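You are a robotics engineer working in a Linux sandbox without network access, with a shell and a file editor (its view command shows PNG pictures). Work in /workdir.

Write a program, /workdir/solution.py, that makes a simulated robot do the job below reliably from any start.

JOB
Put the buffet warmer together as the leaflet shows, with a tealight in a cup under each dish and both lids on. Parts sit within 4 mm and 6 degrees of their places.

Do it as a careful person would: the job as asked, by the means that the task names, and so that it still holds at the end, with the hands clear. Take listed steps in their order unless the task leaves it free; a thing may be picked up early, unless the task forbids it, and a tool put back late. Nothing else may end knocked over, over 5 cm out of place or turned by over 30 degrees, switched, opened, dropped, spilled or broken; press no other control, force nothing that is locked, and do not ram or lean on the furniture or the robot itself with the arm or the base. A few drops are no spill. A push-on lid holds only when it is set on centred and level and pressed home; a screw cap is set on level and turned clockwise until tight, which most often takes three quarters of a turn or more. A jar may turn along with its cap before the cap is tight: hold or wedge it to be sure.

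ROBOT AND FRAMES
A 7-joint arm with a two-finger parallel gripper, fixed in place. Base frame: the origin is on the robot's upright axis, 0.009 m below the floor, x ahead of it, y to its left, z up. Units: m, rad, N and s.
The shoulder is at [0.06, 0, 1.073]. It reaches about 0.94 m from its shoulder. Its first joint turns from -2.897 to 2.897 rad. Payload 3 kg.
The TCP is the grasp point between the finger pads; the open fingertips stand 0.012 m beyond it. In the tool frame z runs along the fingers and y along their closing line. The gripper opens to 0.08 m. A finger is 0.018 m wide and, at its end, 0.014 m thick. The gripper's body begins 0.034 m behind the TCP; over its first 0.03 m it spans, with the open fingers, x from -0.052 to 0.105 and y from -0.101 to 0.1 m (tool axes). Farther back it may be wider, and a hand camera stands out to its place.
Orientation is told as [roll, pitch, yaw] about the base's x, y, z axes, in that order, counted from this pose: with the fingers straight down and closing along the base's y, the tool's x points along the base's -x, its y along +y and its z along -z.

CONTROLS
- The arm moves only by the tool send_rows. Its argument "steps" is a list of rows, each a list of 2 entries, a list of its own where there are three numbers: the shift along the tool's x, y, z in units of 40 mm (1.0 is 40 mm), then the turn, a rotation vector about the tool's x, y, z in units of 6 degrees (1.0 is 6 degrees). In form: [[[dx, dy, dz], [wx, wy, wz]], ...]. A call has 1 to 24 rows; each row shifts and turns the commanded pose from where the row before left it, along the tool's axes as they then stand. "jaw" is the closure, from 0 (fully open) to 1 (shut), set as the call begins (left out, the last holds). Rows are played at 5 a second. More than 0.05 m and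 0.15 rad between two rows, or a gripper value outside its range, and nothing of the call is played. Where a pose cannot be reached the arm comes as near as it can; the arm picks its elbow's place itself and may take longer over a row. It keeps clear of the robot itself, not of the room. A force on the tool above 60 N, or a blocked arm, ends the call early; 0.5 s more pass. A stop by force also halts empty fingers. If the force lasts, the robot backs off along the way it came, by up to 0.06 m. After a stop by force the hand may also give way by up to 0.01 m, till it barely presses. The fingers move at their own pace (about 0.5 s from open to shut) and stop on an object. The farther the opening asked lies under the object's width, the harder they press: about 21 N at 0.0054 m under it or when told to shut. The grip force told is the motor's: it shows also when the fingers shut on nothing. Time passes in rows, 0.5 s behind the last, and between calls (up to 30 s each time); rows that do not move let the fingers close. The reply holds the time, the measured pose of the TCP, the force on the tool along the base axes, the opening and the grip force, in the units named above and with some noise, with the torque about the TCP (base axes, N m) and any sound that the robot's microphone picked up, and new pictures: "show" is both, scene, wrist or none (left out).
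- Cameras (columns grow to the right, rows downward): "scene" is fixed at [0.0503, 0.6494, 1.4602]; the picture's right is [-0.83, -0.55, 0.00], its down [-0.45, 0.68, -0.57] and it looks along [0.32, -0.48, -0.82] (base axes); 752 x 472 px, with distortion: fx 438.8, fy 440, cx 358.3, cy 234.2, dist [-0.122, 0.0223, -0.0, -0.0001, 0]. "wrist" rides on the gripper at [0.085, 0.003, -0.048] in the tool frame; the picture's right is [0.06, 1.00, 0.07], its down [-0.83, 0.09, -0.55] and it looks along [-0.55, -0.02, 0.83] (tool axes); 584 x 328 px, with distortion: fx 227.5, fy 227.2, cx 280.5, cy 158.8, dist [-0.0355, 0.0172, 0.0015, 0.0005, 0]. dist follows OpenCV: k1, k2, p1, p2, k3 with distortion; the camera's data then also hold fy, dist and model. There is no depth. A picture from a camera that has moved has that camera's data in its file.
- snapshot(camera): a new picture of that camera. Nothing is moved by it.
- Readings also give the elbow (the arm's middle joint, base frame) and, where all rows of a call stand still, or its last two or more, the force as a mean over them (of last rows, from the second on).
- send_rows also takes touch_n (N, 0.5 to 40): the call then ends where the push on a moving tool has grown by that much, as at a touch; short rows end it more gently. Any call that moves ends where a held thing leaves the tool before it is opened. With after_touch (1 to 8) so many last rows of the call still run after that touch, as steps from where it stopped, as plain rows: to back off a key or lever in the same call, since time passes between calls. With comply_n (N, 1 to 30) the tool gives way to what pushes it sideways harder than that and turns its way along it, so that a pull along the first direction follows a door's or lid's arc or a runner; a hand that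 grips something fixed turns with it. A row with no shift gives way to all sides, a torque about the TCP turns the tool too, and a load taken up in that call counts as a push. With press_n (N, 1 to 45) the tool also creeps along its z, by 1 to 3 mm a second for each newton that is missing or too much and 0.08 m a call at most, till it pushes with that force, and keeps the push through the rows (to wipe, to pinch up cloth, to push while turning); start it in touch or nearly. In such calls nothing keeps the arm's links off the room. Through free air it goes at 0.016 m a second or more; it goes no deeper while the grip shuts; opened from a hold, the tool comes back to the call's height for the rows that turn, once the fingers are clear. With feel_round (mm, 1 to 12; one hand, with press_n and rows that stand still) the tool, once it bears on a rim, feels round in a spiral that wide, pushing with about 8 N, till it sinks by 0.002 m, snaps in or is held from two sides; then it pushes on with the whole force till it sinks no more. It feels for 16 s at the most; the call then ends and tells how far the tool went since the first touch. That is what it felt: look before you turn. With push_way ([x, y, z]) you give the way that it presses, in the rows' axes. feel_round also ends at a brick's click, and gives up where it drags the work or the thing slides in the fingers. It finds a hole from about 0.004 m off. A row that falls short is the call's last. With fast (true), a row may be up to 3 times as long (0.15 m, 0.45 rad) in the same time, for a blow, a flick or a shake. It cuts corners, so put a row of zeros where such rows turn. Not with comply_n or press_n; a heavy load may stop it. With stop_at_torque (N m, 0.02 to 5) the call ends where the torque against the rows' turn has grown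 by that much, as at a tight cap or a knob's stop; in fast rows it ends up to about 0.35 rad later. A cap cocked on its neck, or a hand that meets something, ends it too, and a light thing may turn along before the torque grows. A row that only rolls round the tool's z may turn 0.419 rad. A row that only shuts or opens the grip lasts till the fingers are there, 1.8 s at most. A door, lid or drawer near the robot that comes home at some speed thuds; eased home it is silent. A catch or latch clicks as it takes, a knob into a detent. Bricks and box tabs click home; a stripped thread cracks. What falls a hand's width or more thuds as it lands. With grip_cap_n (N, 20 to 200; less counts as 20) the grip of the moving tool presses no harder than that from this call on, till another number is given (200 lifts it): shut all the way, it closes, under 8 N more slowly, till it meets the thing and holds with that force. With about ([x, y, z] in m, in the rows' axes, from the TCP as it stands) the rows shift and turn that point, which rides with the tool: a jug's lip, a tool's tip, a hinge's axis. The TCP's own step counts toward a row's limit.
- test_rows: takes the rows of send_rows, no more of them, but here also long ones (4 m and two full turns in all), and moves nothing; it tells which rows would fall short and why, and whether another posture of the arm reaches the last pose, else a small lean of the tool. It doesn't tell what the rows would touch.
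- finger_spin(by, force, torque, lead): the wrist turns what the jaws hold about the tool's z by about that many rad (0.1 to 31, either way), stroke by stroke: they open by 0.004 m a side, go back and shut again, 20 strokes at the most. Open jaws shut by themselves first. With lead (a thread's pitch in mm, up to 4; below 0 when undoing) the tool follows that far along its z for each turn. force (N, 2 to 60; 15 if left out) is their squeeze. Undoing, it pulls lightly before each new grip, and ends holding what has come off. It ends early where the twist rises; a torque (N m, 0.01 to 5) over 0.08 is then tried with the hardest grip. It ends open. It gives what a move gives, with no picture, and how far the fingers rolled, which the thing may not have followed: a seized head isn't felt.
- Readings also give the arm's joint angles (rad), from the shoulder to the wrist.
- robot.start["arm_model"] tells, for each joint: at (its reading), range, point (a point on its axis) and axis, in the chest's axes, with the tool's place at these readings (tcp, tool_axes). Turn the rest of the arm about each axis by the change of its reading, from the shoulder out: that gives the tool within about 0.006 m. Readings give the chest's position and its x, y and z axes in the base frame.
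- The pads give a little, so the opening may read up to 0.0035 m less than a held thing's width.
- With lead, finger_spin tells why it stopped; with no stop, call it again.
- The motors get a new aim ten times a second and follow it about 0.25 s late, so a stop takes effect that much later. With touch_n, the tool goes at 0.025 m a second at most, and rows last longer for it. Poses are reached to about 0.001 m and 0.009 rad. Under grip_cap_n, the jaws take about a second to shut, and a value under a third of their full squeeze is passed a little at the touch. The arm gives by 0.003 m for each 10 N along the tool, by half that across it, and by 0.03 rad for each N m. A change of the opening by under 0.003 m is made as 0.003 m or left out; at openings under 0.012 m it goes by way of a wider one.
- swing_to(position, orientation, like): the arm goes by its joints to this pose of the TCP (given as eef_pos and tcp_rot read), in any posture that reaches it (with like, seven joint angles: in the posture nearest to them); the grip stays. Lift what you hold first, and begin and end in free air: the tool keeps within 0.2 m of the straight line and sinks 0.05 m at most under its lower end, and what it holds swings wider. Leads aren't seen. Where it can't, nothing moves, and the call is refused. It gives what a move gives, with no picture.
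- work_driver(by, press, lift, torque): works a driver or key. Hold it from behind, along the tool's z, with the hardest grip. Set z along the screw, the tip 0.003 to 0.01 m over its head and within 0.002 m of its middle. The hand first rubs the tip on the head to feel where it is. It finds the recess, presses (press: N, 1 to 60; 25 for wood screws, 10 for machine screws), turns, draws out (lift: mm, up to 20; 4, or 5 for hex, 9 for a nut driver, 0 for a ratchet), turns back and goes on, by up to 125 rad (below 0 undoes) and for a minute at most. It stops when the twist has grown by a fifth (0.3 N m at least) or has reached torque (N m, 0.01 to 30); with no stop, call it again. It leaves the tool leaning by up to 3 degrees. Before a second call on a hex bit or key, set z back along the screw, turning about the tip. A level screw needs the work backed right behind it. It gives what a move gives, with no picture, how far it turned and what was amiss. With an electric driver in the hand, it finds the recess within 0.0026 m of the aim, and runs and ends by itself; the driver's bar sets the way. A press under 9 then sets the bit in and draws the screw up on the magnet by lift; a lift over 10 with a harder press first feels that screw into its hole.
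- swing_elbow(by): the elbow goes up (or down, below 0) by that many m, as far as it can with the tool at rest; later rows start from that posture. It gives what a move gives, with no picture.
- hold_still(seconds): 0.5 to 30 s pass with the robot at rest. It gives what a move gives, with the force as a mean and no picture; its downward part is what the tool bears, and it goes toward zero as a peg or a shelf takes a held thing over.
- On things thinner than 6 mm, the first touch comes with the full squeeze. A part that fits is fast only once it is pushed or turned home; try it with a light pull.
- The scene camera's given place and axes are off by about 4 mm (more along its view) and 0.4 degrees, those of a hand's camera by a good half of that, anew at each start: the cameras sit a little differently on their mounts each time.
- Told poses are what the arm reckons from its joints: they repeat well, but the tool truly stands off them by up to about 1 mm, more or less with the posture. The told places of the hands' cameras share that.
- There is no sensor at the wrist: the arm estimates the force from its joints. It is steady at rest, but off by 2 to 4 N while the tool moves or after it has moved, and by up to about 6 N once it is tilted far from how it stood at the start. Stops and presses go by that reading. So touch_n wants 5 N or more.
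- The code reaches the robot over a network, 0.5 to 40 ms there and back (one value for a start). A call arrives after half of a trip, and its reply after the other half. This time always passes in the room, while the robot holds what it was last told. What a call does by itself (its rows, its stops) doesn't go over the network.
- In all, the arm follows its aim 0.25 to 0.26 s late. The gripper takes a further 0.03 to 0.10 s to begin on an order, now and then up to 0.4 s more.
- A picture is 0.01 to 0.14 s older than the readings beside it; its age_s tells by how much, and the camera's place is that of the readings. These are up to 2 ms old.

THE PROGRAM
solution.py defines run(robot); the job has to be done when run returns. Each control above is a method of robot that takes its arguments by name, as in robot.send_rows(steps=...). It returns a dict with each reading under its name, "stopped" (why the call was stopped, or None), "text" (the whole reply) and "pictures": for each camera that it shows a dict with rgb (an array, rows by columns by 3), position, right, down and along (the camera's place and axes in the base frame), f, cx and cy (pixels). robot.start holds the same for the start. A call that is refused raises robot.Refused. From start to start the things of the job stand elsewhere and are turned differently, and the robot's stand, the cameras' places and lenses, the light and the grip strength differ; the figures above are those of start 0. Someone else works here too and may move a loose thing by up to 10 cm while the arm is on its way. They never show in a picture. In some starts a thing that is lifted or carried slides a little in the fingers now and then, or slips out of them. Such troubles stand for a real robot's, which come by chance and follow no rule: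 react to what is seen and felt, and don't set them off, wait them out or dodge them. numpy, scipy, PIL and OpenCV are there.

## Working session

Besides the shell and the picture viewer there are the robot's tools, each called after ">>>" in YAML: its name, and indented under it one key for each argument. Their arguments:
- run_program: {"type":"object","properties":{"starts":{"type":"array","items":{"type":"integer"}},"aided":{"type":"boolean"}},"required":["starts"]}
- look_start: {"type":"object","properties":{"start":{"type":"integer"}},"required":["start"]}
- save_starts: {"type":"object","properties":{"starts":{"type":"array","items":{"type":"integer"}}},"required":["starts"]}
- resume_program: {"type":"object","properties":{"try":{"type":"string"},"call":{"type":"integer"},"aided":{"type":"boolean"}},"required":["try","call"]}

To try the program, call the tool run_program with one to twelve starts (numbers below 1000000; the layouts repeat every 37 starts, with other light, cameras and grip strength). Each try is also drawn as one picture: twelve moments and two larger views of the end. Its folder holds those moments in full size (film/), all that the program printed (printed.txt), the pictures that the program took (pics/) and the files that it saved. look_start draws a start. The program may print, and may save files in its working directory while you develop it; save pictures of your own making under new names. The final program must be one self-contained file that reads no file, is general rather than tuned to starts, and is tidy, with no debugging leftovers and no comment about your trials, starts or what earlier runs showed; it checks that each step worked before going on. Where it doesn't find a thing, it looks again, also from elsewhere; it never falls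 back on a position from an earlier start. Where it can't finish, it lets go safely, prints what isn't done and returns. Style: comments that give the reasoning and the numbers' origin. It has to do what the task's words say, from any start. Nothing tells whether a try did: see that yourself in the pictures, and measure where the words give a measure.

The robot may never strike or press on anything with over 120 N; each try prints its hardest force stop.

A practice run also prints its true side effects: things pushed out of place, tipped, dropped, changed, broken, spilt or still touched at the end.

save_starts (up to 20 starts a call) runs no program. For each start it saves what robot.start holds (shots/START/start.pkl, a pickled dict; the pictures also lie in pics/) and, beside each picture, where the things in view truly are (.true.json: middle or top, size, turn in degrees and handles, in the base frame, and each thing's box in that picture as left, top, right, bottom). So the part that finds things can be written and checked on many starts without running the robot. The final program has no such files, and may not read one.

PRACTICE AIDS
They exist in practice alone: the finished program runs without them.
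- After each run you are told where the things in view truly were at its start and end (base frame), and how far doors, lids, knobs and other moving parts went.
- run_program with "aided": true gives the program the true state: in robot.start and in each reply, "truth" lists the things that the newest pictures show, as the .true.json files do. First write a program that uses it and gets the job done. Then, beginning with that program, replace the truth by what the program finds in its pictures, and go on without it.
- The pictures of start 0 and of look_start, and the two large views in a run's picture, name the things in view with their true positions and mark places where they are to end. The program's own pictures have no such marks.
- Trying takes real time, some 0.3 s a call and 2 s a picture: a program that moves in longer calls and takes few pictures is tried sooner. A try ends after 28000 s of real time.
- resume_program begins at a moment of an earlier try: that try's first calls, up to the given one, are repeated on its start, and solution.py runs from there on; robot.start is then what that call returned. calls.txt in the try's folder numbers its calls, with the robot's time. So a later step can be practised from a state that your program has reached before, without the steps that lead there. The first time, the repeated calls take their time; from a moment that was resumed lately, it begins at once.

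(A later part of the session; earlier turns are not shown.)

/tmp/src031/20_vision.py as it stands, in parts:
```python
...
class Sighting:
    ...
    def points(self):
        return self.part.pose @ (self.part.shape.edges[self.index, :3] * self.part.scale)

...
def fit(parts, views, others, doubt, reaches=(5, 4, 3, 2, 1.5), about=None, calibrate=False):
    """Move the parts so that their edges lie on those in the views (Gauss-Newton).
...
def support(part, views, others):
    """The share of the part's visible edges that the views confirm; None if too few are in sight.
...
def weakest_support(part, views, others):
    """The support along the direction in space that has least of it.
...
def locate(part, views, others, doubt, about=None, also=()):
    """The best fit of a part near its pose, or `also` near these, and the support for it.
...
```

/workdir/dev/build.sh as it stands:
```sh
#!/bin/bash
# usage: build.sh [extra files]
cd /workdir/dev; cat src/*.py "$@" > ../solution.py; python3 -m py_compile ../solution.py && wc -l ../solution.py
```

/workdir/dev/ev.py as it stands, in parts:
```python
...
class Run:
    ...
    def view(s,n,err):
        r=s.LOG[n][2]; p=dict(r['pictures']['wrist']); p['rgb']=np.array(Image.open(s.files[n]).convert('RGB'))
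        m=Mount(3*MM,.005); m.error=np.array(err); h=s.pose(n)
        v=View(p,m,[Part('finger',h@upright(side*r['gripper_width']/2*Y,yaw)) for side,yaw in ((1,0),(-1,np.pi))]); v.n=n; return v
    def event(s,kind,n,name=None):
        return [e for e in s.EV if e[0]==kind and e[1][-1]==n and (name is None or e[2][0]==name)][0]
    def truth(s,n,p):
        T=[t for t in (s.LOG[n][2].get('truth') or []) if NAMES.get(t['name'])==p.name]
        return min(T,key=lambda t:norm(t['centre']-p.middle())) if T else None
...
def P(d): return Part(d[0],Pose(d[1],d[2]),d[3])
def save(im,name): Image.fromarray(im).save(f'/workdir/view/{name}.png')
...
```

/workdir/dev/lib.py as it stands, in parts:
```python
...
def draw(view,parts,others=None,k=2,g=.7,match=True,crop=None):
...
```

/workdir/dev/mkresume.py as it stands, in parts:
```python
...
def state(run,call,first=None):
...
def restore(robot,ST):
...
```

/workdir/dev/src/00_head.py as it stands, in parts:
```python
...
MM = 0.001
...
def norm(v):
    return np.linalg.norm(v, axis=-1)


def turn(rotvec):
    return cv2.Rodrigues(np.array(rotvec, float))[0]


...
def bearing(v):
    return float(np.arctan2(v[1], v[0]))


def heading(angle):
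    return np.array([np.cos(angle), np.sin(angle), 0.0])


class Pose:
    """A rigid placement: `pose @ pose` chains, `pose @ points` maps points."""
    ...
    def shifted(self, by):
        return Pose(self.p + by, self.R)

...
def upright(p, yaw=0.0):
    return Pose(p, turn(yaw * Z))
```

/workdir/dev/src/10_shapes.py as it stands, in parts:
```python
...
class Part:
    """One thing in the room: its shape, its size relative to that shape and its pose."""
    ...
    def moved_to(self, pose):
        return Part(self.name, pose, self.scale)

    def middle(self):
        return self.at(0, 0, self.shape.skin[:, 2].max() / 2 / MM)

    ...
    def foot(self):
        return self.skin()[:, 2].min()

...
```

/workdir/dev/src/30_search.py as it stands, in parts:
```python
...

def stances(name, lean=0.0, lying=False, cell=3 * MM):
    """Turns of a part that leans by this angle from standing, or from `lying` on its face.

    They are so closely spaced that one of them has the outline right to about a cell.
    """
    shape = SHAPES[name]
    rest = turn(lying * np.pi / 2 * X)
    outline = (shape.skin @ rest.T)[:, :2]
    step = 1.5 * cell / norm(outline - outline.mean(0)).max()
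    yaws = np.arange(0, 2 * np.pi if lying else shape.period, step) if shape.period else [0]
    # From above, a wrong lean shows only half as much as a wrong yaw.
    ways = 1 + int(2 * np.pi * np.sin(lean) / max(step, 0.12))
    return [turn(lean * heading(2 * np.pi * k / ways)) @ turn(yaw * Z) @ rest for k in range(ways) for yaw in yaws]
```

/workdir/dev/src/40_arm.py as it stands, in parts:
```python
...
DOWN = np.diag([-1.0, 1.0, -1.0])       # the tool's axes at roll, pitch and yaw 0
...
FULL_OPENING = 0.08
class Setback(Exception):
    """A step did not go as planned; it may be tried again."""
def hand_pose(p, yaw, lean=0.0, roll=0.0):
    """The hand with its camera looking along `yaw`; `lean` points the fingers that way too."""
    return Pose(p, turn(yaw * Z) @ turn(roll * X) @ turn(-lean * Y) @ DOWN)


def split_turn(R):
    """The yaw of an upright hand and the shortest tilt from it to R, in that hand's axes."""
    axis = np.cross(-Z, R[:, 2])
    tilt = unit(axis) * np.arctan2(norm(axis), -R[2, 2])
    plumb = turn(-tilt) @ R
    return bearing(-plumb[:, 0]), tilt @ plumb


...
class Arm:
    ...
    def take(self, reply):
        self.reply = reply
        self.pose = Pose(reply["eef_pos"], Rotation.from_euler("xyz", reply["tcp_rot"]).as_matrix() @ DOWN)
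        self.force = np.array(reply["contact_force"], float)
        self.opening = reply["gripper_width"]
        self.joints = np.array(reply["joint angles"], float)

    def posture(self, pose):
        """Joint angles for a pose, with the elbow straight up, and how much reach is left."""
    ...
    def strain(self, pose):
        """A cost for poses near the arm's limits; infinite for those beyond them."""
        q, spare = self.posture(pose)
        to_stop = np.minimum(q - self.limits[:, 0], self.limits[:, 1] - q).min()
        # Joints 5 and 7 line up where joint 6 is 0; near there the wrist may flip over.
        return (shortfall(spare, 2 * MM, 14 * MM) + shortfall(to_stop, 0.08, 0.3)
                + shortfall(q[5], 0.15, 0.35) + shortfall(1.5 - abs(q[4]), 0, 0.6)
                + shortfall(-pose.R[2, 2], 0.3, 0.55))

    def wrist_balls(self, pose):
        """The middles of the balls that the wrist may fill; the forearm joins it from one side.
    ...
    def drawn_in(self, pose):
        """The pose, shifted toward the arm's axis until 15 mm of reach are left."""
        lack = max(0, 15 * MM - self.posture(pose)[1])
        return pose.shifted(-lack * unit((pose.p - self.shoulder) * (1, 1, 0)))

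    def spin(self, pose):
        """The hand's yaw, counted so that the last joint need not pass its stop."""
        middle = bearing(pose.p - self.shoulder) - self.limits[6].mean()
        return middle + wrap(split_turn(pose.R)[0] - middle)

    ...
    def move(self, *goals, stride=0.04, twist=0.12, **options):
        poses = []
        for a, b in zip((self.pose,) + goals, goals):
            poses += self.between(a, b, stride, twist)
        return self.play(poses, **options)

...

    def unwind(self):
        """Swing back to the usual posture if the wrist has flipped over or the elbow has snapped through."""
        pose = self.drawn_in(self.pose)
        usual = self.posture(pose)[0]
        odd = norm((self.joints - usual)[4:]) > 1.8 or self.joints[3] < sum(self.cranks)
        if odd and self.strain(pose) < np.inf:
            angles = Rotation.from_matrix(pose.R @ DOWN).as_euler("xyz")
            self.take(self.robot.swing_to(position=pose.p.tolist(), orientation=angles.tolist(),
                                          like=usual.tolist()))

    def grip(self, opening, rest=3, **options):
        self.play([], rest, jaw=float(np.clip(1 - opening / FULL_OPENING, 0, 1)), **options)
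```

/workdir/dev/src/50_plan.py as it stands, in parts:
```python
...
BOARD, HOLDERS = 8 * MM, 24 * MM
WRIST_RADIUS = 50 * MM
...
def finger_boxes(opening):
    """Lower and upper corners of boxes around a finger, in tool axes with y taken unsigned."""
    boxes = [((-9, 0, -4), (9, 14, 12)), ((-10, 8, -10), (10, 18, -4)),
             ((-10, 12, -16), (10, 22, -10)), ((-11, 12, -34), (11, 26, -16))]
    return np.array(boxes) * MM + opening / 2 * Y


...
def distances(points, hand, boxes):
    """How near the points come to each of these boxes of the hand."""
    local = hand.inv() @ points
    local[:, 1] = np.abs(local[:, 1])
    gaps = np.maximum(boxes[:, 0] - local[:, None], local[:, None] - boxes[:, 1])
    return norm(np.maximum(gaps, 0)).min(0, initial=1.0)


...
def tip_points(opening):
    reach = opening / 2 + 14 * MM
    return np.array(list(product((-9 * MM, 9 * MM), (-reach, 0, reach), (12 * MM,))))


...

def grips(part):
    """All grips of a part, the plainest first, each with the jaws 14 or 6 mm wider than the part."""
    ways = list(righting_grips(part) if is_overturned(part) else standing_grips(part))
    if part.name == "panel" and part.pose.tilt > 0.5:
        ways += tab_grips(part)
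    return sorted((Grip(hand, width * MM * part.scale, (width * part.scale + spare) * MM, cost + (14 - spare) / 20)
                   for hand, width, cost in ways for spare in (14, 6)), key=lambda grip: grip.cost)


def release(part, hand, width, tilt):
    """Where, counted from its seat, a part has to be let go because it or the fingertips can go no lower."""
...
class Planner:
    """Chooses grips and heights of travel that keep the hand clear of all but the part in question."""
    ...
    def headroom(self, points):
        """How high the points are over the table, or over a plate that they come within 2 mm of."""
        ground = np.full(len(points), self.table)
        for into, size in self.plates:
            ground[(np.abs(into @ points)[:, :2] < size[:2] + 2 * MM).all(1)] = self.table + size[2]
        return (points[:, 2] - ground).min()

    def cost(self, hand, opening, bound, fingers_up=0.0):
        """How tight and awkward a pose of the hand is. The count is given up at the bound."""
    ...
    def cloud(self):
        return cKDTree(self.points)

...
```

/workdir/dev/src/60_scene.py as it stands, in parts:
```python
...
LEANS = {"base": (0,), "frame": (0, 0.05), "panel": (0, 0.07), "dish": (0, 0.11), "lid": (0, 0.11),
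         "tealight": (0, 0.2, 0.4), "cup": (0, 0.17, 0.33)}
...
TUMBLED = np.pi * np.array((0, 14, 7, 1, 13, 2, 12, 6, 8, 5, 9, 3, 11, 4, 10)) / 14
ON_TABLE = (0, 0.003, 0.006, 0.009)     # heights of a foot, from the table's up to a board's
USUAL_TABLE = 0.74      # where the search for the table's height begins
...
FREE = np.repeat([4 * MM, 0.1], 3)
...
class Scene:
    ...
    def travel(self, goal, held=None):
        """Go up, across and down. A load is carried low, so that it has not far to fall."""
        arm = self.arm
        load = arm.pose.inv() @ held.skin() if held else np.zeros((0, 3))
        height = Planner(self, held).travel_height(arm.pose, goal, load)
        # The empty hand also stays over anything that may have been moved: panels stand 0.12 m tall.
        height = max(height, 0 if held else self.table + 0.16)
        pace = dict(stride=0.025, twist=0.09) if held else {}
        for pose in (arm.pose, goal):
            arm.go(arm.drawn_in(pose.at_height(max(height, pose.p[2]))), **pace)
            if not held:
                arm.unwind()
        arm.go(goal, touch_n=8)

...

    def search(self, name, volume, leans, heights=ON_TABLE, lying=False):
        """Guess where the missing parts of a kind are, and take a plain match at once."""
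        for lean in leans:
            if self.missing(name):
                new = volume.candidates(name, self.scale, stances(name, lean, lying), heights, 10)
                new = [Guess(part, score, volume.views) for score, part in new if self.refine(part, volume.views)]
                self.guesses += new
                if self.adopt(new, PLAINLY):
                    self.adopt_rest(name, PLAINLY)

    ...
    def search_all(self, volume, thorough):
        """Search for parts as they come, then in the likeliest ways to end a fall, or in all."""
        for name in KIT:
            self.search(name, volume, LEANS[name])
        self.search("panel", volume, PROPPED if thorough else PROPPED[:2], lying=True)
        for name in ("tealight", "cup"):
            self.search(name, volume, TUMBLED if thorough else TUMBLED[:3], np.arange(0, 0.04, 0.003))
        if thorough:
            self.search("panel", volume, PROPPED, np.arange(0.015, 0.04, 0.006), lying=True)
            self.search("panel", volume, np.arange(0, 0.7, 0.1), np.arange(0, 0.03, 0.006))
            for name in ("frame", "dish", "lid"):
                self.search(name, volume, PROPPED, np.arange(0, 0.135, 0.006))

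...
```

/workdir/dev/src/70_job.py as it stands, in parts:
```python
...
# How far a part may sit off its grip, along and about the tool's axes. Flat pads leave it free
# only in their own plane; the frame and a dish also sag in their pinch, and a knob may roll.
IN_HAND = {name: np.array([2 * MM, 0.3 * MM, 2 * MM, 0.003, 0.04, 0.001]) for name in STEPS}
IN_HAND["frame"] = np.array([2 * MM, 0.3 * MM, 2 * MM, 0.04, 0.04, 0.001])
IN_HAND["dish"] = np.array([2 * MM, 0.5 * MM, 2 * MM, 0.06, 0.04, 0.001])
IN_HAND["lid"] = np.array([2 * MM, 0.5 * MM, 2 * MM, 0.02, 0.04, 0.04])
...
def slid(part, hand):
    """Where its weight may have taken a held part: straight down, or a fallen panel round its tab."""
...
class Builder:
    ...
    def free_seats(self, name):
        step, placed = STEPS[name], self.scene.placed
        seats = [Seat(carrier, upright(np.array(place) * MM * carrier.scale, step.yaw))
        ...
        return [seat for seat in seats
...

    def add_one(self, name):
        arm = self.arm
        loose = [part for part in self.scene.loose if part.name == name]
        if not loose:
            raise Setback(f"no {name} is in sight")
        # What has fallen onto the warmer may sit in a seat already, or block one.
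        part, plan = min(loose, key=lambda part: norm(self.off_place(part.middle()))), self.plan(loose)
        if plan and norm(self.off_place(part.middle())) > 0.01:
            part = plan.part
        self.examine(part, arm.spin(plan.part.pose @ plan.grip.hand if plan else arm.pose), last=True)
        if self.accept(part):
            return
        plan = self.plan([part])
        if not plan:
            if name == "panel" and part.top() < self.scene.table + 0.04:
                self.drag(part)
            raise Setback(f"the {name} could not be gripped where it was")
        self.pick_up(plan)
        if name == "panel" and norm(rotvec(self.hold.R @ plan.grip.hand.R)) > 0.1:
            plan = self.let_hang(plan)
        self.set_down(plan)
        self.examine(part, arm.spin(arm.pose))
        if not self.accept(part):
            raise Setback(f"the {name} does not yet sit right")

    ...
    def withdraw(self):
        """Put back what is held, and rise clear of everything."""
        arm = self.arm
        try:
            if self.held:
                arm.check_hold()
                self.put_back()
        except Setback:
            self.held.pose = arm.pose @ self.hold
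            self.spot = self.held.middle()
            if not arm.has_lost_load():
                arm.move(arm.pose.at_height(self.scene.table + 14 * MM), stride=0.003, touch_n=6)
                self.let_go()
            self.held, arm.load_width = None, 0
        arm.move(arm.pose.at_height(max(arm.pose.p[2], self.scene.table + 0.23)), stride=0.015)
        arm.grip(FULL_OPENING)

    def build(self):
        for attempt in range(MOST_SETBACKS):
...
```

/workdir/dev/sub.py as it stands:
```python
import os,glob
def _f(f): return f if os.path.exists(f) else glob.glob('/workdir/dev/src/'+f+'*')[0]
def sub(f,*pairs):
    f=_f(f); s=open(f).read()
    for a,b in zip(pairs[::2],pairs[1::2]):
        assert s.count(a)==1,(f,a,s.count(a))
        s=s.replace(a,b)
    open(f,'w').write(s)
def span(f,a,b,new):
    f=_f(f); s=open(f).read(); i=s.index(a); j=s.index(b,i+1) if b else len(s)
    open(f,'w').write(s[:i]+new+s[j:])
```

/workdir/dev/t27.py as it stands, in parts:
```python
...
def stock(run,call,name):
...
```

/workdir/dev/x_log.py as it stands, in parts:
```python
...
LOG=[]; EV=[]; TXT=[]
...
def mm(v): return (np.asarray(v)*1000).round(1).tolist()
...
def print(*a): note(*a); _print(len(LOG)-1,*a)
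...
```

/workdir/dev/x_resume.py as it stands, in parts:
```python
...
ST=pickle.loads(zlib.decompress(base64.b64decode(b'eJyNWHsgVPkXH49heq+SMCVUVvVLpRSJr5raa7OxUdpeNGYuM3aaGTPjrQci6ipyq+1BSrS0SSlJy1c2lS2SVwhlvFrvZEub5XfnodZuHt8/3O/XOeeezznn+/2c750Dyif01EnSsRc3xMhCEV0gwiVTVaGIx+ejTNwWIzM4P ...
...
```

View /workdir/view/ev.png

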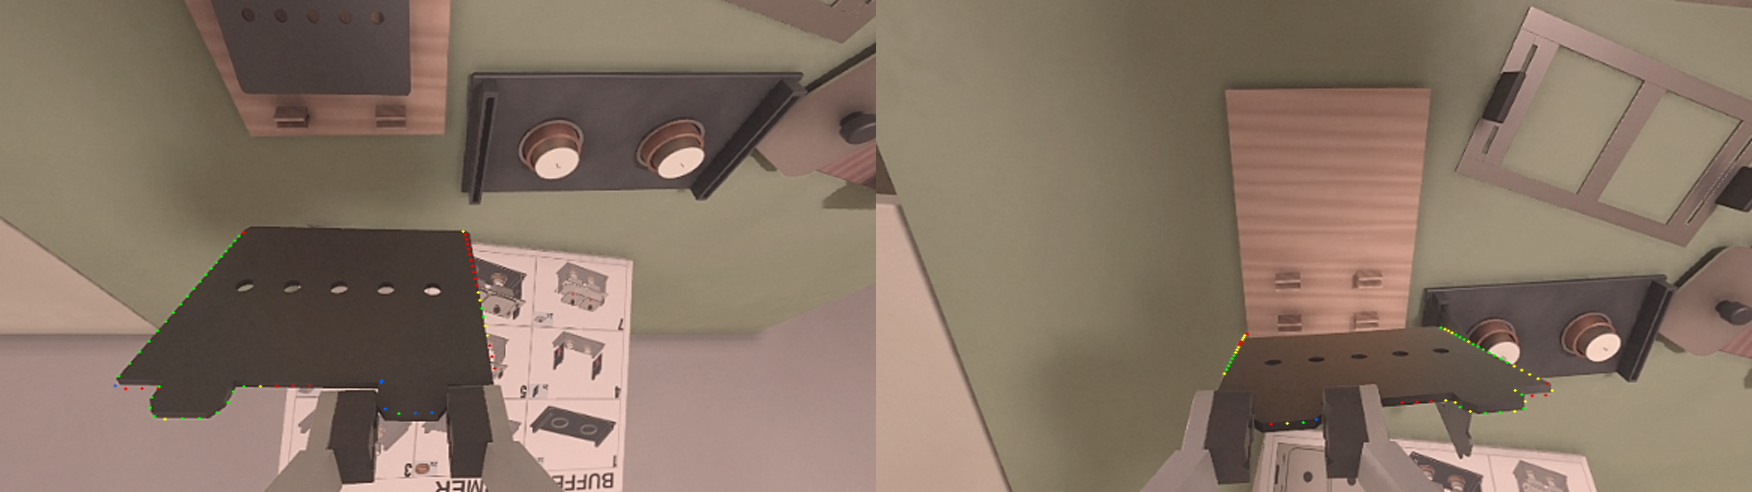

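```bash
cd /workdir/dev; cat > t46.py <<'E'
from ev import *
import re
for f in sorted(glob.glob('/workdir/runs/0[23]*_start*/notes.txt')):
    run=f.split('/')[3]; L=open(f).read().split('\n')
    ns=[int(l.split()[0]) for l in L if 'in hand panel' in l and re.search(r'\] 0\.0(19|2)',l)]
    if not ns: continue
    try: R=Run(run)
    except Exception as e: continue
    for n in ns[:14]:
        try: e=R.event('hand',n); p=P(e[2]); O=[P(d) for d in e[4]]; v=R.view(n,e[5]); h=R.pose(n); T=R.truth(n,p)
        except Exception: continue
        o=''
        for d in (IN_HAND['panel'],np.array([2*MM,.5*MM,2*MM,.02,.04,.02])):
            pose,sh=locate(p,[v],O,d,h,slid(p,h)); q=p.moved_to(pose)
            o+=' | %.2f err %.1f tilt %.1f/%d roll %.1f'%(sh or 0,norm(q.middle()-T['centre'])*1000,np.degrees(pose.tilt),T['tilt'],np.degrees(np.arcsin(pose.R[2,0])))
        print(run,n,o)
E
python3 t46.py | tail -70
```

```text
020_start55 256  | 0.73 err 1.1 tilt 83.8/83 roll -7.1 | 0.92 err 2.8 tilt 86.0/83 roll -8.4
020_start55 261  | 0.75 err 1.3 tilt 53.5/53 roll 0.2 | 0.88 err 2.2 tilt 55.0/53 roll -0.6
022_start55 61  | 0.90 err 1.8 tilt 85.7/83 roll -8.1 | 0.92 err 3.1 tilt 86.4/83 roll -8.9
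022_start55 67  | 0.88 err 1.0 tilt 84.7/84 roll -8.2 | 0.95 err 2.0 tilt 85.4/84 roll -9.0
022_start55 97  | 0.88 err 3.0 tilt 86.3/83 roll -8.4 | 0.92 err 3.8 tilt 86.0/83 roll -9.3
022_start55 103  | 0.87 err 2.1 tilt 84.8/84 roll -8.5 | 0.93 err 2.4 tilt 85.9/84 roll -8.7
025_start55 19  | 0.73 err 0.9 tilt 83.7/83 roll -7.8 | 0.75 err 1.0 tilt 84.2/83 roll -8.7
025_start55 21  | 0.71 err 1.4 tilt 51.5/52 roll -7.9 | 0.86 err 0.5 tilt 52.8/52 roll -8.9
026_start55 15  | 0.81 err 0.5 tilt 83.6/83 roll -7.8 | 0.84 err 0.9 tilt 83.5/83 roll -8.5
026_start55 18  | 0.77 err 1.3 tilt 57.5/58 roll -7.9 | 0.93 err 0.5 tilt 58.3/58 roll -9.0
026_start55 20  | 0.58 err 1.7 tilt 62.2/62 roll -0.2 | 0.89 err 0.6 tilt 62.1/62 roll -2.3
027_start55 19  | 0.78 err 0.2 tilt 83.6/83 roll -7.6 | 0.85 err 1.3 tilt 84.1/83 roll -8.6
027_start55 22  | 0.80 err 1.5 tilt 59.8/60 roll -7.8 | 0.90 err 1.2 tilt 61.3/60 roll -9.1
027_start55 24  | 0.63 err 2.0 tilt 69.8/70 roll -1.0 | 0.93 err 1.2 tilt 70.3/70 roll -2.7
027_start55 27  | 0.61 err 1.5 tilt 4.4/4 roll 0.2 | 0.88 err 1.0 tilt 3.8/4 roll 0.3
027_start55 37  | 0.64 err 1.7 tilt 4.3/4 roll 0.1 | 0.90 err 0.6 tilt 3.8/4 roll 0.5
027_start55 43  | 0.61 err 1.8 tilt 4.1/3 roll -0.3 | 0.87 err 1.2 tilt 3.4/3 roll 0.2
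027_start55 50  | 0.63 err 0.7 tilt 4.3/4 roll 0.1 | 0.88 err 0.8 tilt 3.8/4 roll 0.4
028_start45 264  | 0.87 err 1.0 tilt 94.4/94 roll 0.0 | 0.87 err 1.3 tilt 93.8/94 roll 0.3
028_start45 267  | 0.90 err 1.5 tilt 89.8/90 roll -0.1 | 0.91 err 1.3 tilt 89.6/90 roll -0.0
028_start45 430  | 0.86 err 0.7 tilt 74.3/75 roll 0.3 | 0.85 err 0.6 tilt 74.4/75 roll 0.3
028_start45 504  | 0.84 err 0.3 tilt 73.1/73 roll 0.5 | 0.83 err 0.3 tilt 73.1/73 roll 0.4
028_start45 581  | 0.93 err 0.9 tilt 89.7/90 roll -0.2 | 0.93 err 0.8 tilt 89.7/90 roll -0.1
028_start45 584  | 0.90 err 0.4 tilt 90.1/90 roll -0.2 | 0.90 err 0.4 tilt 90.2/90 roll -0.1
028_start45 625  | 0.87 err 0.7 tilt 74.9/75 roll 0.2 | 0.87 err 0.8 tilt 75.1/75 roll 0.2
028_start45 677  | 0.90 err 0.8 tilt 89.9/90 roll 0.2 | 0.90 err 0.9 tilt 89.8/90 roll 0.2
028_start45 680  | 0.91 err 0.8 tilt 90.0/90 roll -0.0 | 0.92 err 0.8 tilt 89.8/90 roll 0.0
028_start45 724  | 0.89 err 0.6 tilt 75.3/75 roll 0.1 | 0.89 err 0.6 tilt 75.2/75 roll 0.4
028_start45 773  | 0.88 err 0.7 tilt 89.4/90 roll 0.4 | 0.89 err 0.6 tilt 89.4/90 roll 0.1
028_start45 776  | 0.90 err 0.7 tilt 90.1/91 roll -0.1 | 0.91 err 0.3 tilt 90.7/91 roll -0.5
028_start45 821  | 0.83 err 1.0 tilt 90.7/90 roll -1.5 | 0.94 err 0.4 tilt 89.7/90 roll -0.5
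028_start45 824  | 0.88 err 1.9 tilt 0.3/1 roll -0.1 | 0.94 err 1.4 tilt 1.5/1 roll -1.0
030_start45 28  | 0.92 err 0.4 tilt 90.0/90 roll -0.1 | 0.95 err 0.5 tilt 89.6/90 roll 0.2
030_start45 31  | 0.95 err 1.1 tilt 0.2/0 roll -0.2 | 0.95 err 1.1 tilt 0.5/0 roll -0.4
031_start81 274  | 0.74 err 2.2 tilt 78.1/78 roll 0.2 | 0.85 err 2.0 tilt 77.8/78 roll -0.5
031_start81 277  | 0.90 err 2.7 tilt 0.3/2 roll -0.0 | 0.90 err 2.3 tilt 0.8/2 roll 0.7
033_start89 270  | 0.85 err 0.4 tilt 79.3/79 roll 0.3 | 0.87 err 0.2 tilt 79.3/79 roll 0.8
033_start89 273  | 0.87 err 0.5 tilt 0.4/0 roll 0.4 | 0.87 err 0.4 tilt 0.5/0 roll 0.4
035_start93 96  | 0.61 err 8.8 tilt 103.8/95 roll -0.4 | 0.65 err 2.8 tilt 94.8/95 roll -0.8
035_start93 99  | 0.71 err 5.6 tilt 96.9/90 roll -0.4 | 0.90 err 3.5 tilt 85.3/90 roll 1.1
035_start93 102  | 0.75 err 2.3 tilt 147.5/146 roll -0.6 | 0.78 err 3.8 tilt 147.9/146 roll -0.9
035_start93 165  | 0.87 err 1.1 tilt 89.1/90 roll 0.8 | 0.90 err 0.7 tilt 89.8/90 roll 0.1
035_start93 170  | 0.92 err 1.1 tilt 0.2/1 roll 0.2 | 0.94 err 0.4 tilt 1.0/1 roll 0.8
036_start119 237  | 0.84 err 1.3 tilt 65.8/66 roll 0.0 | 0.85 err 1.4 tilt 65.9/66 roll -0.0
036_start119 239  | 0.59 err 0.4 tilt 26.0/24 roll -0.3 | 0.98 err 1.0 tilt 24.0/24 roll -2.4
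036_start119 241  | 0.64 err 1.2 tilt 22.5/21 roll -0.3 | 0.98 err 1.3 tilt 21.0/21 roll -2.2
036_start119 267  | 0.73 err 0.7 tilt 69.4/70 roll -16.5 | 0.73 err 0.7 tilt 69.4/70 roll -16.3
036_start119 269  | 0.92 err 0.6 tilt 34.3/35 roll -16.7 | 0.94 err 0.8 tilt 34.6/35 roll -17.2
036_start119 271  | 0.96 err 0.5 tilt 21.5/22 roll -0.1 | 0.97 err 0.7 tilt 21.8/22 roll -0.4
036_start119 275  | 0.95 err 0.9 tilt 0.4/0 roll -0.0 | 0.95 err 1.0 tilt 0.2/0 roll -0.2
036_start119 280  | 0.92 err 1.0 tilt 0.8/1 roll -0.8 | 0.98 err 0.9 tilt 1.5/1 roll -1.3
036_start119 342  | 0.76 err 1.3 tilt 82.9/82 roll 0.0 | 0.77 err 2.5 tilt 83.1/82 roll 0.6
036_start119 345  | 0.67 err 2.2 tilt 24.3/25 roll 0.4 | 0.96 err 1.1 tilt 24.4/25 roll 2.1
036_start119 347  | 0.59 err 3.6 tilt 31.4/30 roll 0.3 | 0.96 err 1.0 tilt 30.2/30 roll 2.5
036_start119 423  | 0.94 err 1.0 tilt 75.2/75 roll -0.1 | 0.95 err 1.0 tilt 75.2/75 roll -0.0
036_start119 455  | 0.95 err 0.8 tilt 75.4/75 roll -0.5 | 0.95 err 0.7 tilt 75.2/75 roll -0.1
036_start119 487  | 0.95 err 0.8 tilt 75.7/76 roll 0.0 | 0.96 err 0.8 tilt 75.7/76 roll 0.0
```

```bash
cd /workdir/dev; cat t27.py; cat > /tmp/e.py <<'E'
from sub import *
sub('70','''# only in their own plane; the frame and a dish also sag in their pinch, and a knob may roll.
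''','''# only in their own plane; the frame, a dish and a panel held by a tab also sag, and a knob may roll.
''','''IN_HAND["dish"] =''','''IN_HAND["panel"] = np.array([2 * MM, 0.5 * MM, 2 * MM, 0.02, 0.04, 0.02])
IN_HAND["dish"] =''',
'''stride=0.015)
        arm.grip(FULL_OPENING)
''','''stride=0.015)
        arm.grip(FULL_OPENING)
        arm.unwind(hand_pose(arm.pose.p, bearing(arm.pose.p - arm.shoulder)))
''')
span('40','    def unwind','    def grip','''    def unwind(self, pose):
        """If the wrist has flipped over or the elbow has snapped through, swing to this pose's usual posture."""
        flipped = norm((self.joints - self.posture(self.drawn_in(self.pose))[0])[4:]) > 1.8
        pose = self.drawn_in(pose)
        if (flipped or self.joints[3] < sum(self.cranks)) and self.strain(pose) < np.inf:
            angles = Rotation.from_matrix(pose.R @ DOWN).as_euler("xyz")
            self.take(self.robot.swing_to(position=pose.p.tolist(), orientation=angles.tolist(),
                                          like=self.posture(pose)[0].tolist()))

''')
sub('40','''        to_stop = np.minimum(q - self.limits[:, 0], self.limits[:, 1] - q).min()
''','''        to_stop = np.minimum(q - self.limits[:, 0], self.limits[:, 1] - q).min()
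        # A leaning hand has to be able to come upright, too, without the last joint passing its stop.
        if abs(bearing(pose.p - self.shoulder) - self.spin(pose) - q[6]) > np.pi:
            return np.inf
''')
sub('60','arm.unwind()','arm.unwind(arm.pose)',
'heights=ON_TABLE, lying=False','heights=ON_TABLE, rest=(0, 0, 0)','stances(name, lean, lying)','stances(name, lean, rest)',
'PROPPED[:2], lying=True)','PROPPED[:2], rest=ON_FACE)',
'0.04, 0.006), lying=True)','0.04, 0.006), ON_FACE)',
'''        for name in ("tealight", "cup"):
            self.search(name, volume, TUMBLED''','''        for rest in ON_SIDE:
            self.search("dish", volume, LEANS["dish"], rest=rest)
        for name in ("tealight", "cup"):
            self.search(name, volume, TUMBLED''',
'''ON_TABLE =''','''# The turns that lay a panel on its face, and a dish on its rim and the edge of its foot.
ON_FACE, ON_SIDE = np.pi / 2 * X, (1.25 * X, 1.25 * Y)
ON_TABLE =''')
sub('30','lean=0.0, lying=False','lean=0.0, rest=(0, 0, 0)',
'''leans by this angle from standing, or from `lying` on its face.''','''leans by this angle from standing, or from lying turned over by `rest`.''',
'''    rest = turn(lying * np.pi / 2 * X)
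''','''    lying, rest = any(rest), turn(rest)
''')
E
PYTHONPATH=. python3 /tmp/e.py; ./build.sh x_log.py; cat t35.py
```

```text
# replay take_stock's local search on recorded views: t27.py RUN STOCKCALL NAME
from ev import *
import types,time
def stock(run,call,name):
    R=Run(run); e=[e for e in R.EV if e[0]=='stock' and e[1]-1==call][0]
    ns=[n for n in sorted(R.files) if n>call][:4]; V=[R.view(n,e[5]) for n in ns]
    Sc=Scene(types.SimpleNamespace(shoulder=np.array([.06,0,1.07])))
    ps=[P(d) for d in e[3]+e[4]]; Sc.add(ps[0]); Sc.scale=ps[0].scale; Sc.table=ps[0].pose.p[2]
    spot=np.r_[e[2][0][:2],Sc.table]
    Sc.loose=ps[1:]
    if not Sc.missing(name): Sc.loose.remove(min([p for p in ps if p.name==name],key=lambda p:norm((p.middle()-spot)[:2])))
    return R,Sc,V,spot,ns
if __name__=='__main__':
    R,Sc,V,spot,ns=stock(sys.argv[1],int(sys.argv[2]),sys.argv[3]); t=time.time()
    Sc.search_all(Volume(V,upright(spot),(.22,.22)),thorough=True); print('missing',[n for n in KIT if Sc.missing(n)],time.time()-t)
    def line(p): 
        t=R.truth(ns[-1],p); return '%s err %s tilt %.0f/%d sup %.2f weak %.2f under %.2f'%(p.name,((p.middle()-t['centre'])*1e3).round(1),np.degrees(p.pose.tilt),t['tilt'],support(p,V,Sc.parts) or 0,weakest_support(p,V,Sc.parts),p.lies_under(Sc.others(p)))
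    for g in sorted(Sc.guesses,key=lambda g:-g.score-(support(g.part,V,Sc.parts) or 0))[:6]: print('%.2f'%g.score,line(g.part))
    K=Sc.parts; Sc.adopt_rest(sys.argv[3]); print('ADOPT',[line(p) for p in Sc.parts if p not in K])
2115 ../solution.py
# true panel states (tilt, offset in base frame) around each release of a panel over the base
from ev import *
def bpose(R,n):
    B=[t for l in R.LOG[:n+1] for t in l[2].get('truth') or [] if t['name']=='warmer base'][-1]; b=P(R.EV[0][2])
    return upright([*B['centre'][:2],B['foot_top_z'][0]],b.pose.yaw),b.scale
if __name__=='__main__':
  for d in sorted(glob.glob('../runs/'+sys.argv[1]+'/log.pkl')):
    R=Run(d[8:-8]); out=[]
    for n,l in enumerate(R.LOG[:-3]):
        if n>1 and 'jaw' in l[1] and .002<R.LOG[n-1][2]['gripper_width']<.004 and l[1]['jaw']<.95:
            b,sc=bpose(R,n); h=b.inv()@R.pose(n-1)
            if abs(abs(h.p[0])-.122*sc)>.01: continue
            s=[]
            for m in (n-1,n,n+1):
                t=min([t for t in R.LOG[m][2]['truth'] if t['name']=='side panel'],key=lambda t:norm(t['centre']-R.pose(n).p)); c=b.inv()@t['centre']*1e3
                s.append('%.1f,z%.1f,t%d'%(c[0]-np.sign(c[0])*122*sc,c[2]/sc-63.3,t['tilt']))
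            out.append('%d roll %.1f F %s %s'%(n,np.degrees(h.R[2,1]),(b.R.T@R.LOG[n-1][2]['contact_force']-b.R.T@R.LOG[n][2]['contact_force']).round(0),' '.join(s)))
    print(d[8:-8],*out,sep='\n   ')
```

```bash
cd /workdir/dev; python3 t27.py 036_start118 349 dish; cat > t47.py <<'E'
from t27 import *
R,Sc,V,spot,ns=stock(sys.argv[1],int(sys.argv[2]),'dish')
T=[t for t in R.LOG[ns[-1]][2]['truth'] if t['name']=='small steel dish' and t['tilt']>30][0]; print(T)
best=(0,None)
for rest in ON_SIDE:
  for Rr in stances('dish',0,rest):
    p=Part('dish',Pose(R=Rr),Sc.scale); p.pose=p.pose.shifted(T['centre']-p.middle())
    s=support(p,V,Sc.parts) or 0
    if s>best[0]: best=(s,p,rest)
p=best[1]; fit([p],V,Sc.parts,FREE); print(best[0],best[2],support(p,V,Sc.parts),weakest_support(p,V,Sc.parts),p.pose.tilt,p.middle()-T['centre'],p.foot()-Sc.table)
ims=[draw(v,[p],Sc.parts,k=1.5) for v in V]
save(np.vstack([np.hstack(ims[i:i+2]) for i in range(0,len(ims),2)]),'ev')
E
python3 t47.py 036_start118 349
```

```text
missing [] 5.627621650695801
0.66 dish err [-0.1  0.2 -0.4] tilt 72/72 sup 0.79 weak 0.73 under 0.00
ADOPT []
{'name': 'small steel dish', 'centre': [0.392, 0.683, 0.798], 'size': [0.101, 0.117, 0.047], 'yaw': 37.0, 'tilt': 72, 'foot_top_z': [0.743, 0.854], 'handles': [[0.398, 0.688, 0.849], [0.42, 0.705, 0.762]]}
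0.5896337100237987 [0.   1.25 0.  ] 0.7926233815103566 0.7272679276679438 1.2596755400253898 [-0.0001  0.0002 -0.0004] 0.006627430010037516
```

View /workdir/view/ev.png

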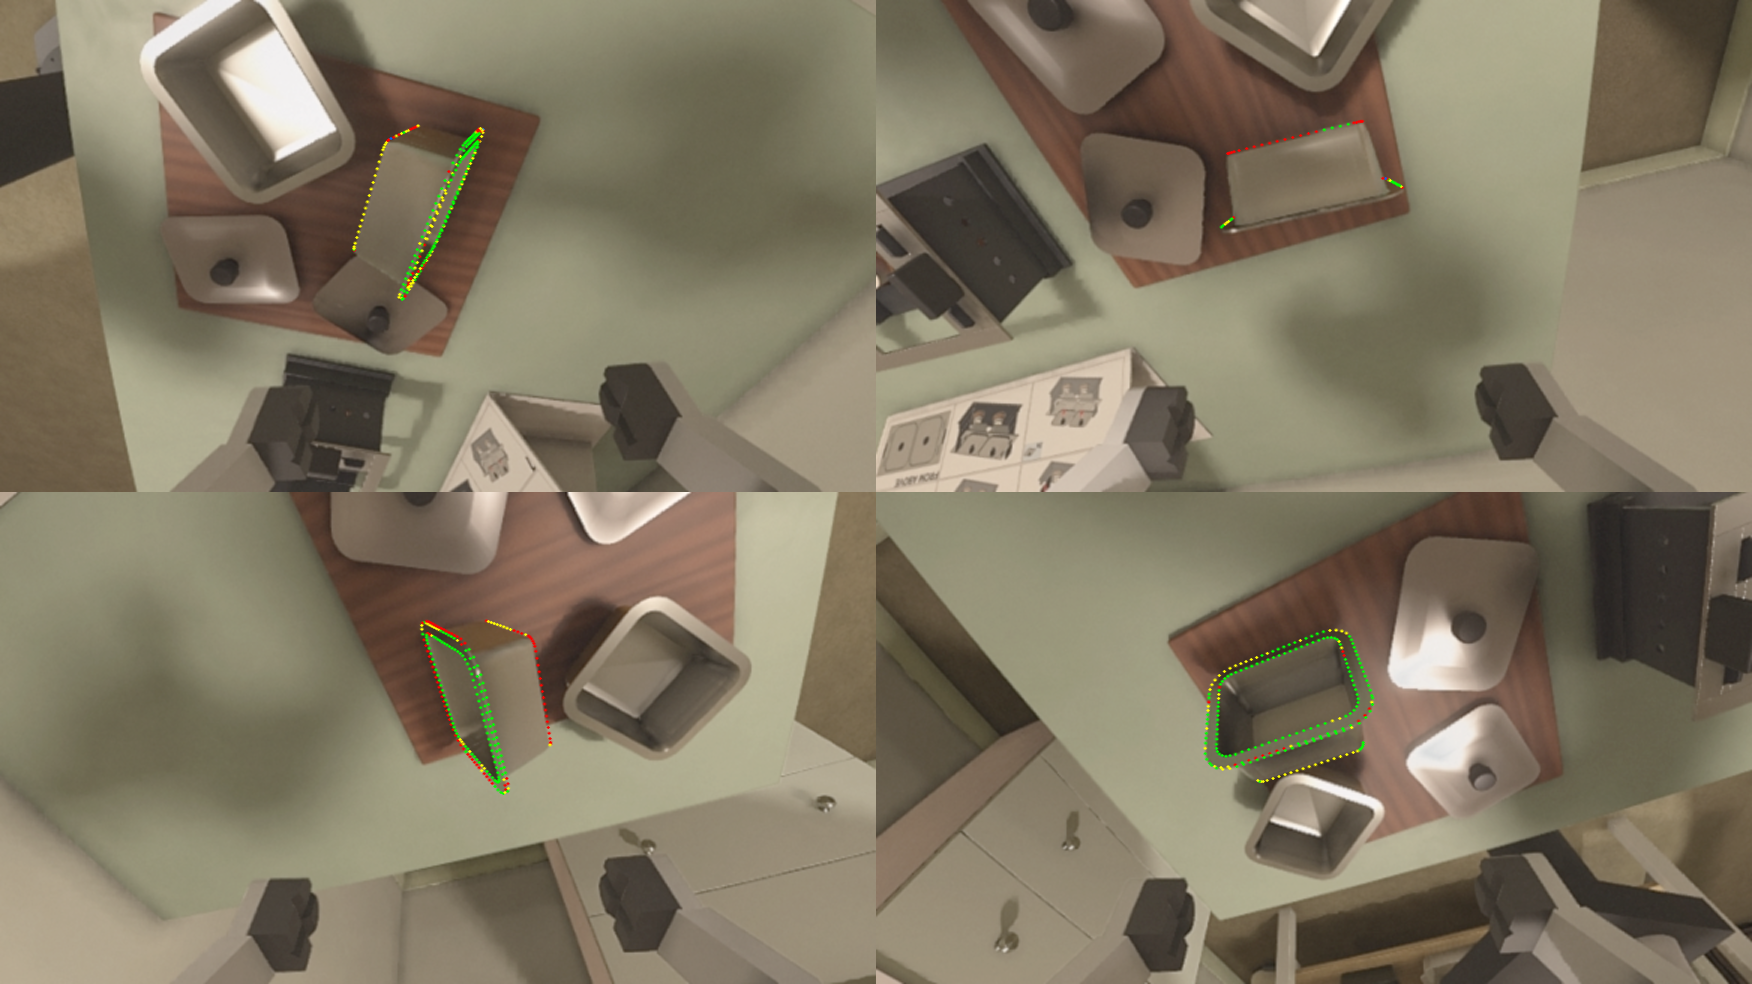

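```bash
cd /workdir/dev; cat h_all.py; python3 mkresume.py 036_start118 349; ./build.sh x_log.py x_resume.py h_all.py; sed -n '348,351p' ../runs/036_start118/calls.txt | cut -c1-100
```

```text
def hook(b): upto(b,'lid')
2142 ../solution.py
348 608.1 s send_rows
349 609.8 s send_rows
350 610.8 s send_rows
351 616.1 s send_rows
```

>>> resume_program:
  try: "036_start118"
  call: 349
  aided: true

```text
start 118: the program ran to its end; ended at 867 s after 134 calls; force stops 0; side effects: warmer dish0 was dropped, not set down; picture: runs/037_start118/film.png
truly, at the start (base frame, m): warmer base middle [0.617, 0.385, 0.761], turned -50.0 degrees; top frame middle [0.475, 0.269, 0.763], turned -50.0 degrees; side panel middle [0.769, 0.179, 0.807], turned -88.0 degrees; burner cup middle [0.643, 0.147, 0.764], turned 81.0 degrees; tealight middle [0.705, 0.189, 0.767], turned -43.0 degrees; small steel dish middle [0.421, 0.707, 0.78], turned 37.0 degrees; small steel lid middle [0.484, 0.577, 0.772], turned 104.0 degrees; side panel middle [0.805, 0.233, 0.807], turned 134.0 degrees; burner cup middle [0.728, 0.09, 0.764], turned 8.0 degrees; tealight middle [0.805, 0.048, 0.76], turned 160.0 degrees; small steel dish middle [0.279, 0.635, 0.78], turned -98.0 degrees; small steel lid middle [0.364, 0.497, 0.772], turned 147.0 degrees; serving board middle [0.389, 0.593, 0.752], turned -48.0 degrees
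truly, at the end (base frame, m): warmer base middle [0.617, 0.385, 0.761], turned -50.0 degrees; top frame middle [0.617, 0.384, 0.863], turned -50.0 degrees; side panel middle [0.543, 0.473, 0.808], turned -140.0 degrees; burner cup middle [0.583, 0.426, 0.765], turned 114.0 degrees; tealight middle [0.583, 0.426, 0.772], turned -11.0 degrees; small steel dish middle [0.392, 0.683, 0.798], turned 37.0 degrees; small steel lid middle [0.484, 0.577, 0.772], turned 104.0 degrees; side panel middle [0.691, 0.298, 0.808], turned -140.0 degrees; burner cup middle [0.652, 0.345, 0.765], turned 48.0 degrees; tealight middle [0.653, 0.344, 0.772], turned -160.0 degrees; small steel dish middle [0.583, 0.424, 0.831], turned -50.0 degrees; small steel lid middle [0.364, 0.497, 0.772], turned 147.0 degrees; serving board middle [0.389, 0.593, 0.752], turned -48.0 degrees
62 Setback: the dish could not be gripped where it was.
81 Setback: the dish could not be gripped where it was.
101 Setback: the dish could not be gripped where it was.
118 Setback: the dish could not be gripped where it was.
134 Setback: the dish could not be gripped where it was.
Traceback (most recent call last):
  File "solution.py", line 2134, in run
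    try: hook(b); judge(spy)
         ~~~~^^^
  File "solution.py", line 2142, in hook
    def hook(b): upto(b,'lid')
                 ~~~~^^^^^^^^^
  File "solution.py", line 2141, in upto
    b.build(); b.withdraw()
    ~~~~~~~^^
  File "solution.py", line 2024, in build
    raise Setback("there were too many setbacks")
<run_path>.Setback: there were too many setbacks
```

```bash
cd /workdir/dev; cat > t48.py <<'E'
from mkresume import *
run,call=sys.argv[1],int(sys.argv[2]); name=sys.argv[3]; ST=state(run,call,*sys.argv[4:]); R=Run(run)
b=restore(types.SimpleNamespace(start=R.LOG[call][2]),ST); s=b.scene; arm=b.arm
p=max([p for p in s.loose if p.name==name],key=lambda p:p.pose.tilt); pl=Planner(s,p)
def terms(hand,opening,up=0):
    near = pl.points[norm(pl.points - hand @ (-0.1 * Z)) < 0.17]
    q,sp=arm.posture(hand)
    return 'head %.0f hull %.0f body %.0f fing %.1f strain %.1f (spare %.0f q567 %s) ball %.0f'%(pl.headroom(hand@tip_points(opening))*1e3,((hand@pl.hull)[:,2].min()-pl.table-BOARD)*1e3,distances(near,hand,pl.body).min()*1e3,distances(near,hand.shifted(up*Z),finger_boxes(opening)).min()*1e3,arm.strain(hand),sp*1e3,q[4:].round(1),(pl.cloud.query(arm.wrist_balls(hand))[0].min()-WRIST_RADIUS)*1e3)
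if __name__=='__main__':
  for g in grips(p):
    h=p.pose@g.hand
    if -h.R[2,2]>.55 and g.opening-g.width>.01 and abs(h.R[2,1])<.5:
        print(mm(g.hand.p),'lean %.0f'%np.degrees(split_turn(g.hand.R)[1][1]),terms(h,g.opening))
        if pl.cost(h,g.opening,99)<99:
          for seat in b.free_seats(name):
            for y in (0,np.pi): print('     ',terms(seat.pose@upright((0,0,0),y)@release(p,g.hand,g.width,np.zeros(3))@g.hand,g.width+.01,.007))
E
python3 t48.py 037_start118 64 dish 036_start118
```

```text
Traceback (most recent call last):
  File "/workdir/dev/t48.py", line 13, in <module>
    print(mm(g.hand.p),'lean %.0f'%np.degrees(split_turn(g.hand.R)[1][1]),terms(h,g.opening))
          ^^
NameError: name 'mm' is not defined. Did you mean: 'MM'?
```

```bash
cd /workdir/dev; sed -i 's/print(mm(g.hand.p)/print((g.hand.p*1e3).round()/' t48.py; python3 t48.py 037_start118 64 dish 036_start118
```

```text
[ 0. 53. 53.] lean -20 head 40 hull 32 body 1000 fing 1000.0 strain inf (spare -181 q567 [0.4 2.1 0.5]) ball 204
[  0. -53.  53.] lean -20 head 39 hull 32 body 42 fing 27.9 strain inf (spare -144 q567 [0.3 2.1 0.3]) ball 128
[ 0. 53. 53.] lean 20 head 40 hull -7 body 1000 fing 1000.0 strain inf (spare -181 q567 [ 0.4  2.1 -2.7]) ball 204
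[  0. -53.  53.] lean 20 head 39 hull -7 body 42 fing 27.9 strain inf (spare -144 q567 [ 0.3  2.1 -2.8]) ball 128
[ 0. 53. 54.] lean -25 head 40 hull 38 body 1000 fing 1000.0 strain inf (spare -165 q567 [0.3 2.  0.4]) ball 209
[  0. -53.  54.] lean -25 head 39 hull 38 body 46 fing 28.0 strain inf (spare -128 q567 [0.3 2.1 0.3]) ball 143
[ 0. 53. 54.] lean 25 head 40 hull 4 body 1000 fing 1000.0 strain inf (spare -165 q567 [ 0.3  2.  -2.7]) ball 209
[  0. -53.  54.] lean 25 head 39 hull 3 body 46 fing 28.0 strain inf (spare -128 q567 [ 0.3  2.1 -2.8]) ball 143
[ 0. 53. 54.] lean -30 head 39 hull 44 body 1000 fing 1000.0 strain inf (spare -148 q567 [0.3 2.  0.4]) ball 214
[  0. -53.  54.] lean -30 head 39 hull 44 body 49 fing 28.2 strain inf (spare -110 q567 [0.2 2.  0.3]) ball 159
[ 0. 53. 54.] lean 30 head 39 hull 14 body 1000 fing 1000.0 strain inf (spare -148 q567 [ 0.3  2.  -2.7]) ball 214
[  0. -53.  54.] lean 30 head 39 hull 14 body 49 fing 28.2 strain inf (spare -110 q567 [ 0.2  2.  -2.8]) ball 159
[ 0. 53. 54.] lean -35 head 39 hull 50 body 1000 fing 1000.0 strain inf (spare -131 q567 [0.3 1.9 0.4]) ball 217
[  0. -53.  54.] lean -35 head 39 hull 50 body 52 fing 28.5 strain inf (spare -92 q567 [0.2 1.9 0.3]) ball 163
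[ 0. 53. 54.] lean 35 head 39 hull 24 body 1000 fing 1000.0 strain inf (spare -131 q567 [ 0.3  1.9 -2.7]) ball 217
[  0. -53.  54.] lean 35 head 39 hull 24 body 52 fing 28.5 strain inf (spare -92 q567 [ 0.2  1.9 -2.8]) ball 163
[ 0. 53. 54.] lean -40 head 39 hull 56 body 1000 fing 1000.0 strain inf (spare -114 q567 [0.2 1.8 0.4]) ball 219
[  0. -53.  54.] lean -40 head 39 hull 55 body 53 fing 28.9 strain inf (spare -74 q567 [0.2 1.8 0.3]) ball 160
[ 0. 53. 54.] lean 40 head 39 hull 34 body 1000 fing 1000.0 strain inf (spare -114 q567 [ 0.2  1.8 -2.7]) ball 219
[  0. -53.  54.] lean 40 head 39 hull 34 body 53 fing 28.9 strain inf (spare -74 q567 [ 0.2  1.8 -2.8]) ball 160
```

```bash
cd /workdir/dev; cat > /tmp/e.py <<'E'
from sub import *
sub('70','''    def add_one(self, name):''','''    def tip_back(self, dish):
        """Push the top of a dish that lies on its side; after 20 mm it rolls back onto its foot."""
        planner, skin = Planner(self.scene, dish), dish.skin()
        top, back = skin[skin[:, 2] > dish.top() - 5 * MM].mean(0), -heading(bearing(dish.pose.R[:, 2]))
        strokes = [[hand_pose(top + by * MM * back, yaw, lean) for by in (-28, 30)]
                   for lean in (0, 0.3, -0.3) for yaw in np.radians(np.arange(0, 360, 30))]
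        costs = [sum(planner.cost(hand, 0, np.inf) for hand in stroke) for stroke in strokes]
        if min(costs) < np.inf:
            start, end = strokes[np.argmin(costs)]
            self.arm.grip(0)
            self.scene.travel(start)
            self.arm.move(end, stride=3 * MM, touch_n=8)

    def add_one(self, name):''',
'''        plan = self.plan([part])
        if not plan:
''','''        if name == "dish" and part.pose.tilt > 1:
            self.tip_back(part)
            raise Setback("the dish lay on its side")
        plan = self.plan([part])
        if not plan:
''')
E
PYTHONPATH=. python3 /tmp/e.py; python3 mkresume.py 036_start118 349; ./build.sh x_log.py x_resume.py h_all.py
```

```text
2158 ../solution.py
```

>>> resume_program:
  try: "036_start118"
  call: 349
  aided: true

```text
start 118: the program ran to its end; ended at 937 s after 181 calls; force stops 0; side effects: none; picture: runs/038_start118/film.png
truly, at the start (base frame, m): warmer base middle [0.617, 0.385, 0.761], turned -50.0 degrees; top frame middle [0.475, 0.269, 0.763], turned -50.0 degrees; side panel middle [0.769, 0.179, 0.807], turned -88.0 degrees; burner cup middle [0.643, 0.147, 0.764], turned 81.0 degrees; tealight middle [0.705, 0.189, 0.767], turned -43.0 degrees; small steel dish middle [0.421, 0.707, 0.78], turned 37.0 degrees; small steel lid middle [0.484, 0.577, 0.772], turned 104.0 degrees; side panel middle [0.805, 0.233, 0.807], turned 134.0 degrees; burner cup middle [0.728, 0.09, 0.764], turned 8.0 degrees; tealight middle [0.805, 0.048, 0.76], turned 160.0 degrees; small steel dish middle [0.279, 0.635, 0.78], turned -98.0 degrees; small steel lid middle [0.364, 0.497, 0.772], turned 147.0 degrees; serving board middle [0.389, 0.593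, 0.752], turned -48.0 degrees
truly, at the end (base frame, m): warmer base middle [0.617, 0.385, 0.761], turned -50.0 degrees; top frame middle [0.617, 0.384, 0.863], turned -50.0 degrees; side panel middle [0.543, 0.473, 0.808], turned -140.0 degrees; burner cup middle [0.583, 0.426, 0.765], turned 114.0 degrees; tealight middle [0.583, 0.426, 0.772], turned -11.0 degrees; small steel dish middle [0.652, 0.343, 0.831], turned -50.0 degrees; small steel lid middle [0.652, 0.344, 0.864], turned 130.0 degrees; side panel middle [0.691, 0.298, 0.808], turned -140.0 degrees; burner cup middle [0.652, 0.345, 0.765], turned 48.0 degrees; tealight middle [0.653, 0.344, 0.772], turned -160.0 degrees; small steel dish middle [0.583, 0.424, 0.831], turned -50.0 degrees; small steel lid middle [0.583, 0.425, 0.864], turned 130.0 degrees; slotted board middle [0.737, 0.153, 0.76], turned -49.0 degrees; buffet warmer leaflet middle [0.894, 0.514, 0.881], turned -46.0 degrees
62 Setback: the dish lay on its side.
181 c 0,0,z17 -0,1,z17|t 0,0,z25 1,1,z25|p -1,-0,z63 0,1,z63|f 1,-1,z122|d 1,-0,z88 2,-1,z88|l 1,0,z123 1,-0,z123
```

```bash
cd /workdir/dev; cat h_panel.py; python3 mkresume.py 036_start119 210; ./build.sh x_log.py x_resume.py h_panel.py; grep -n "MOST_SETBACKS" mkresume.py | cut -c1-200
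```

```text
def hook(b): upto(b,'panel',8)
2158 ../solution.py
36:    global MOST_SETBACKS; MOST_SETBACKS=most
```

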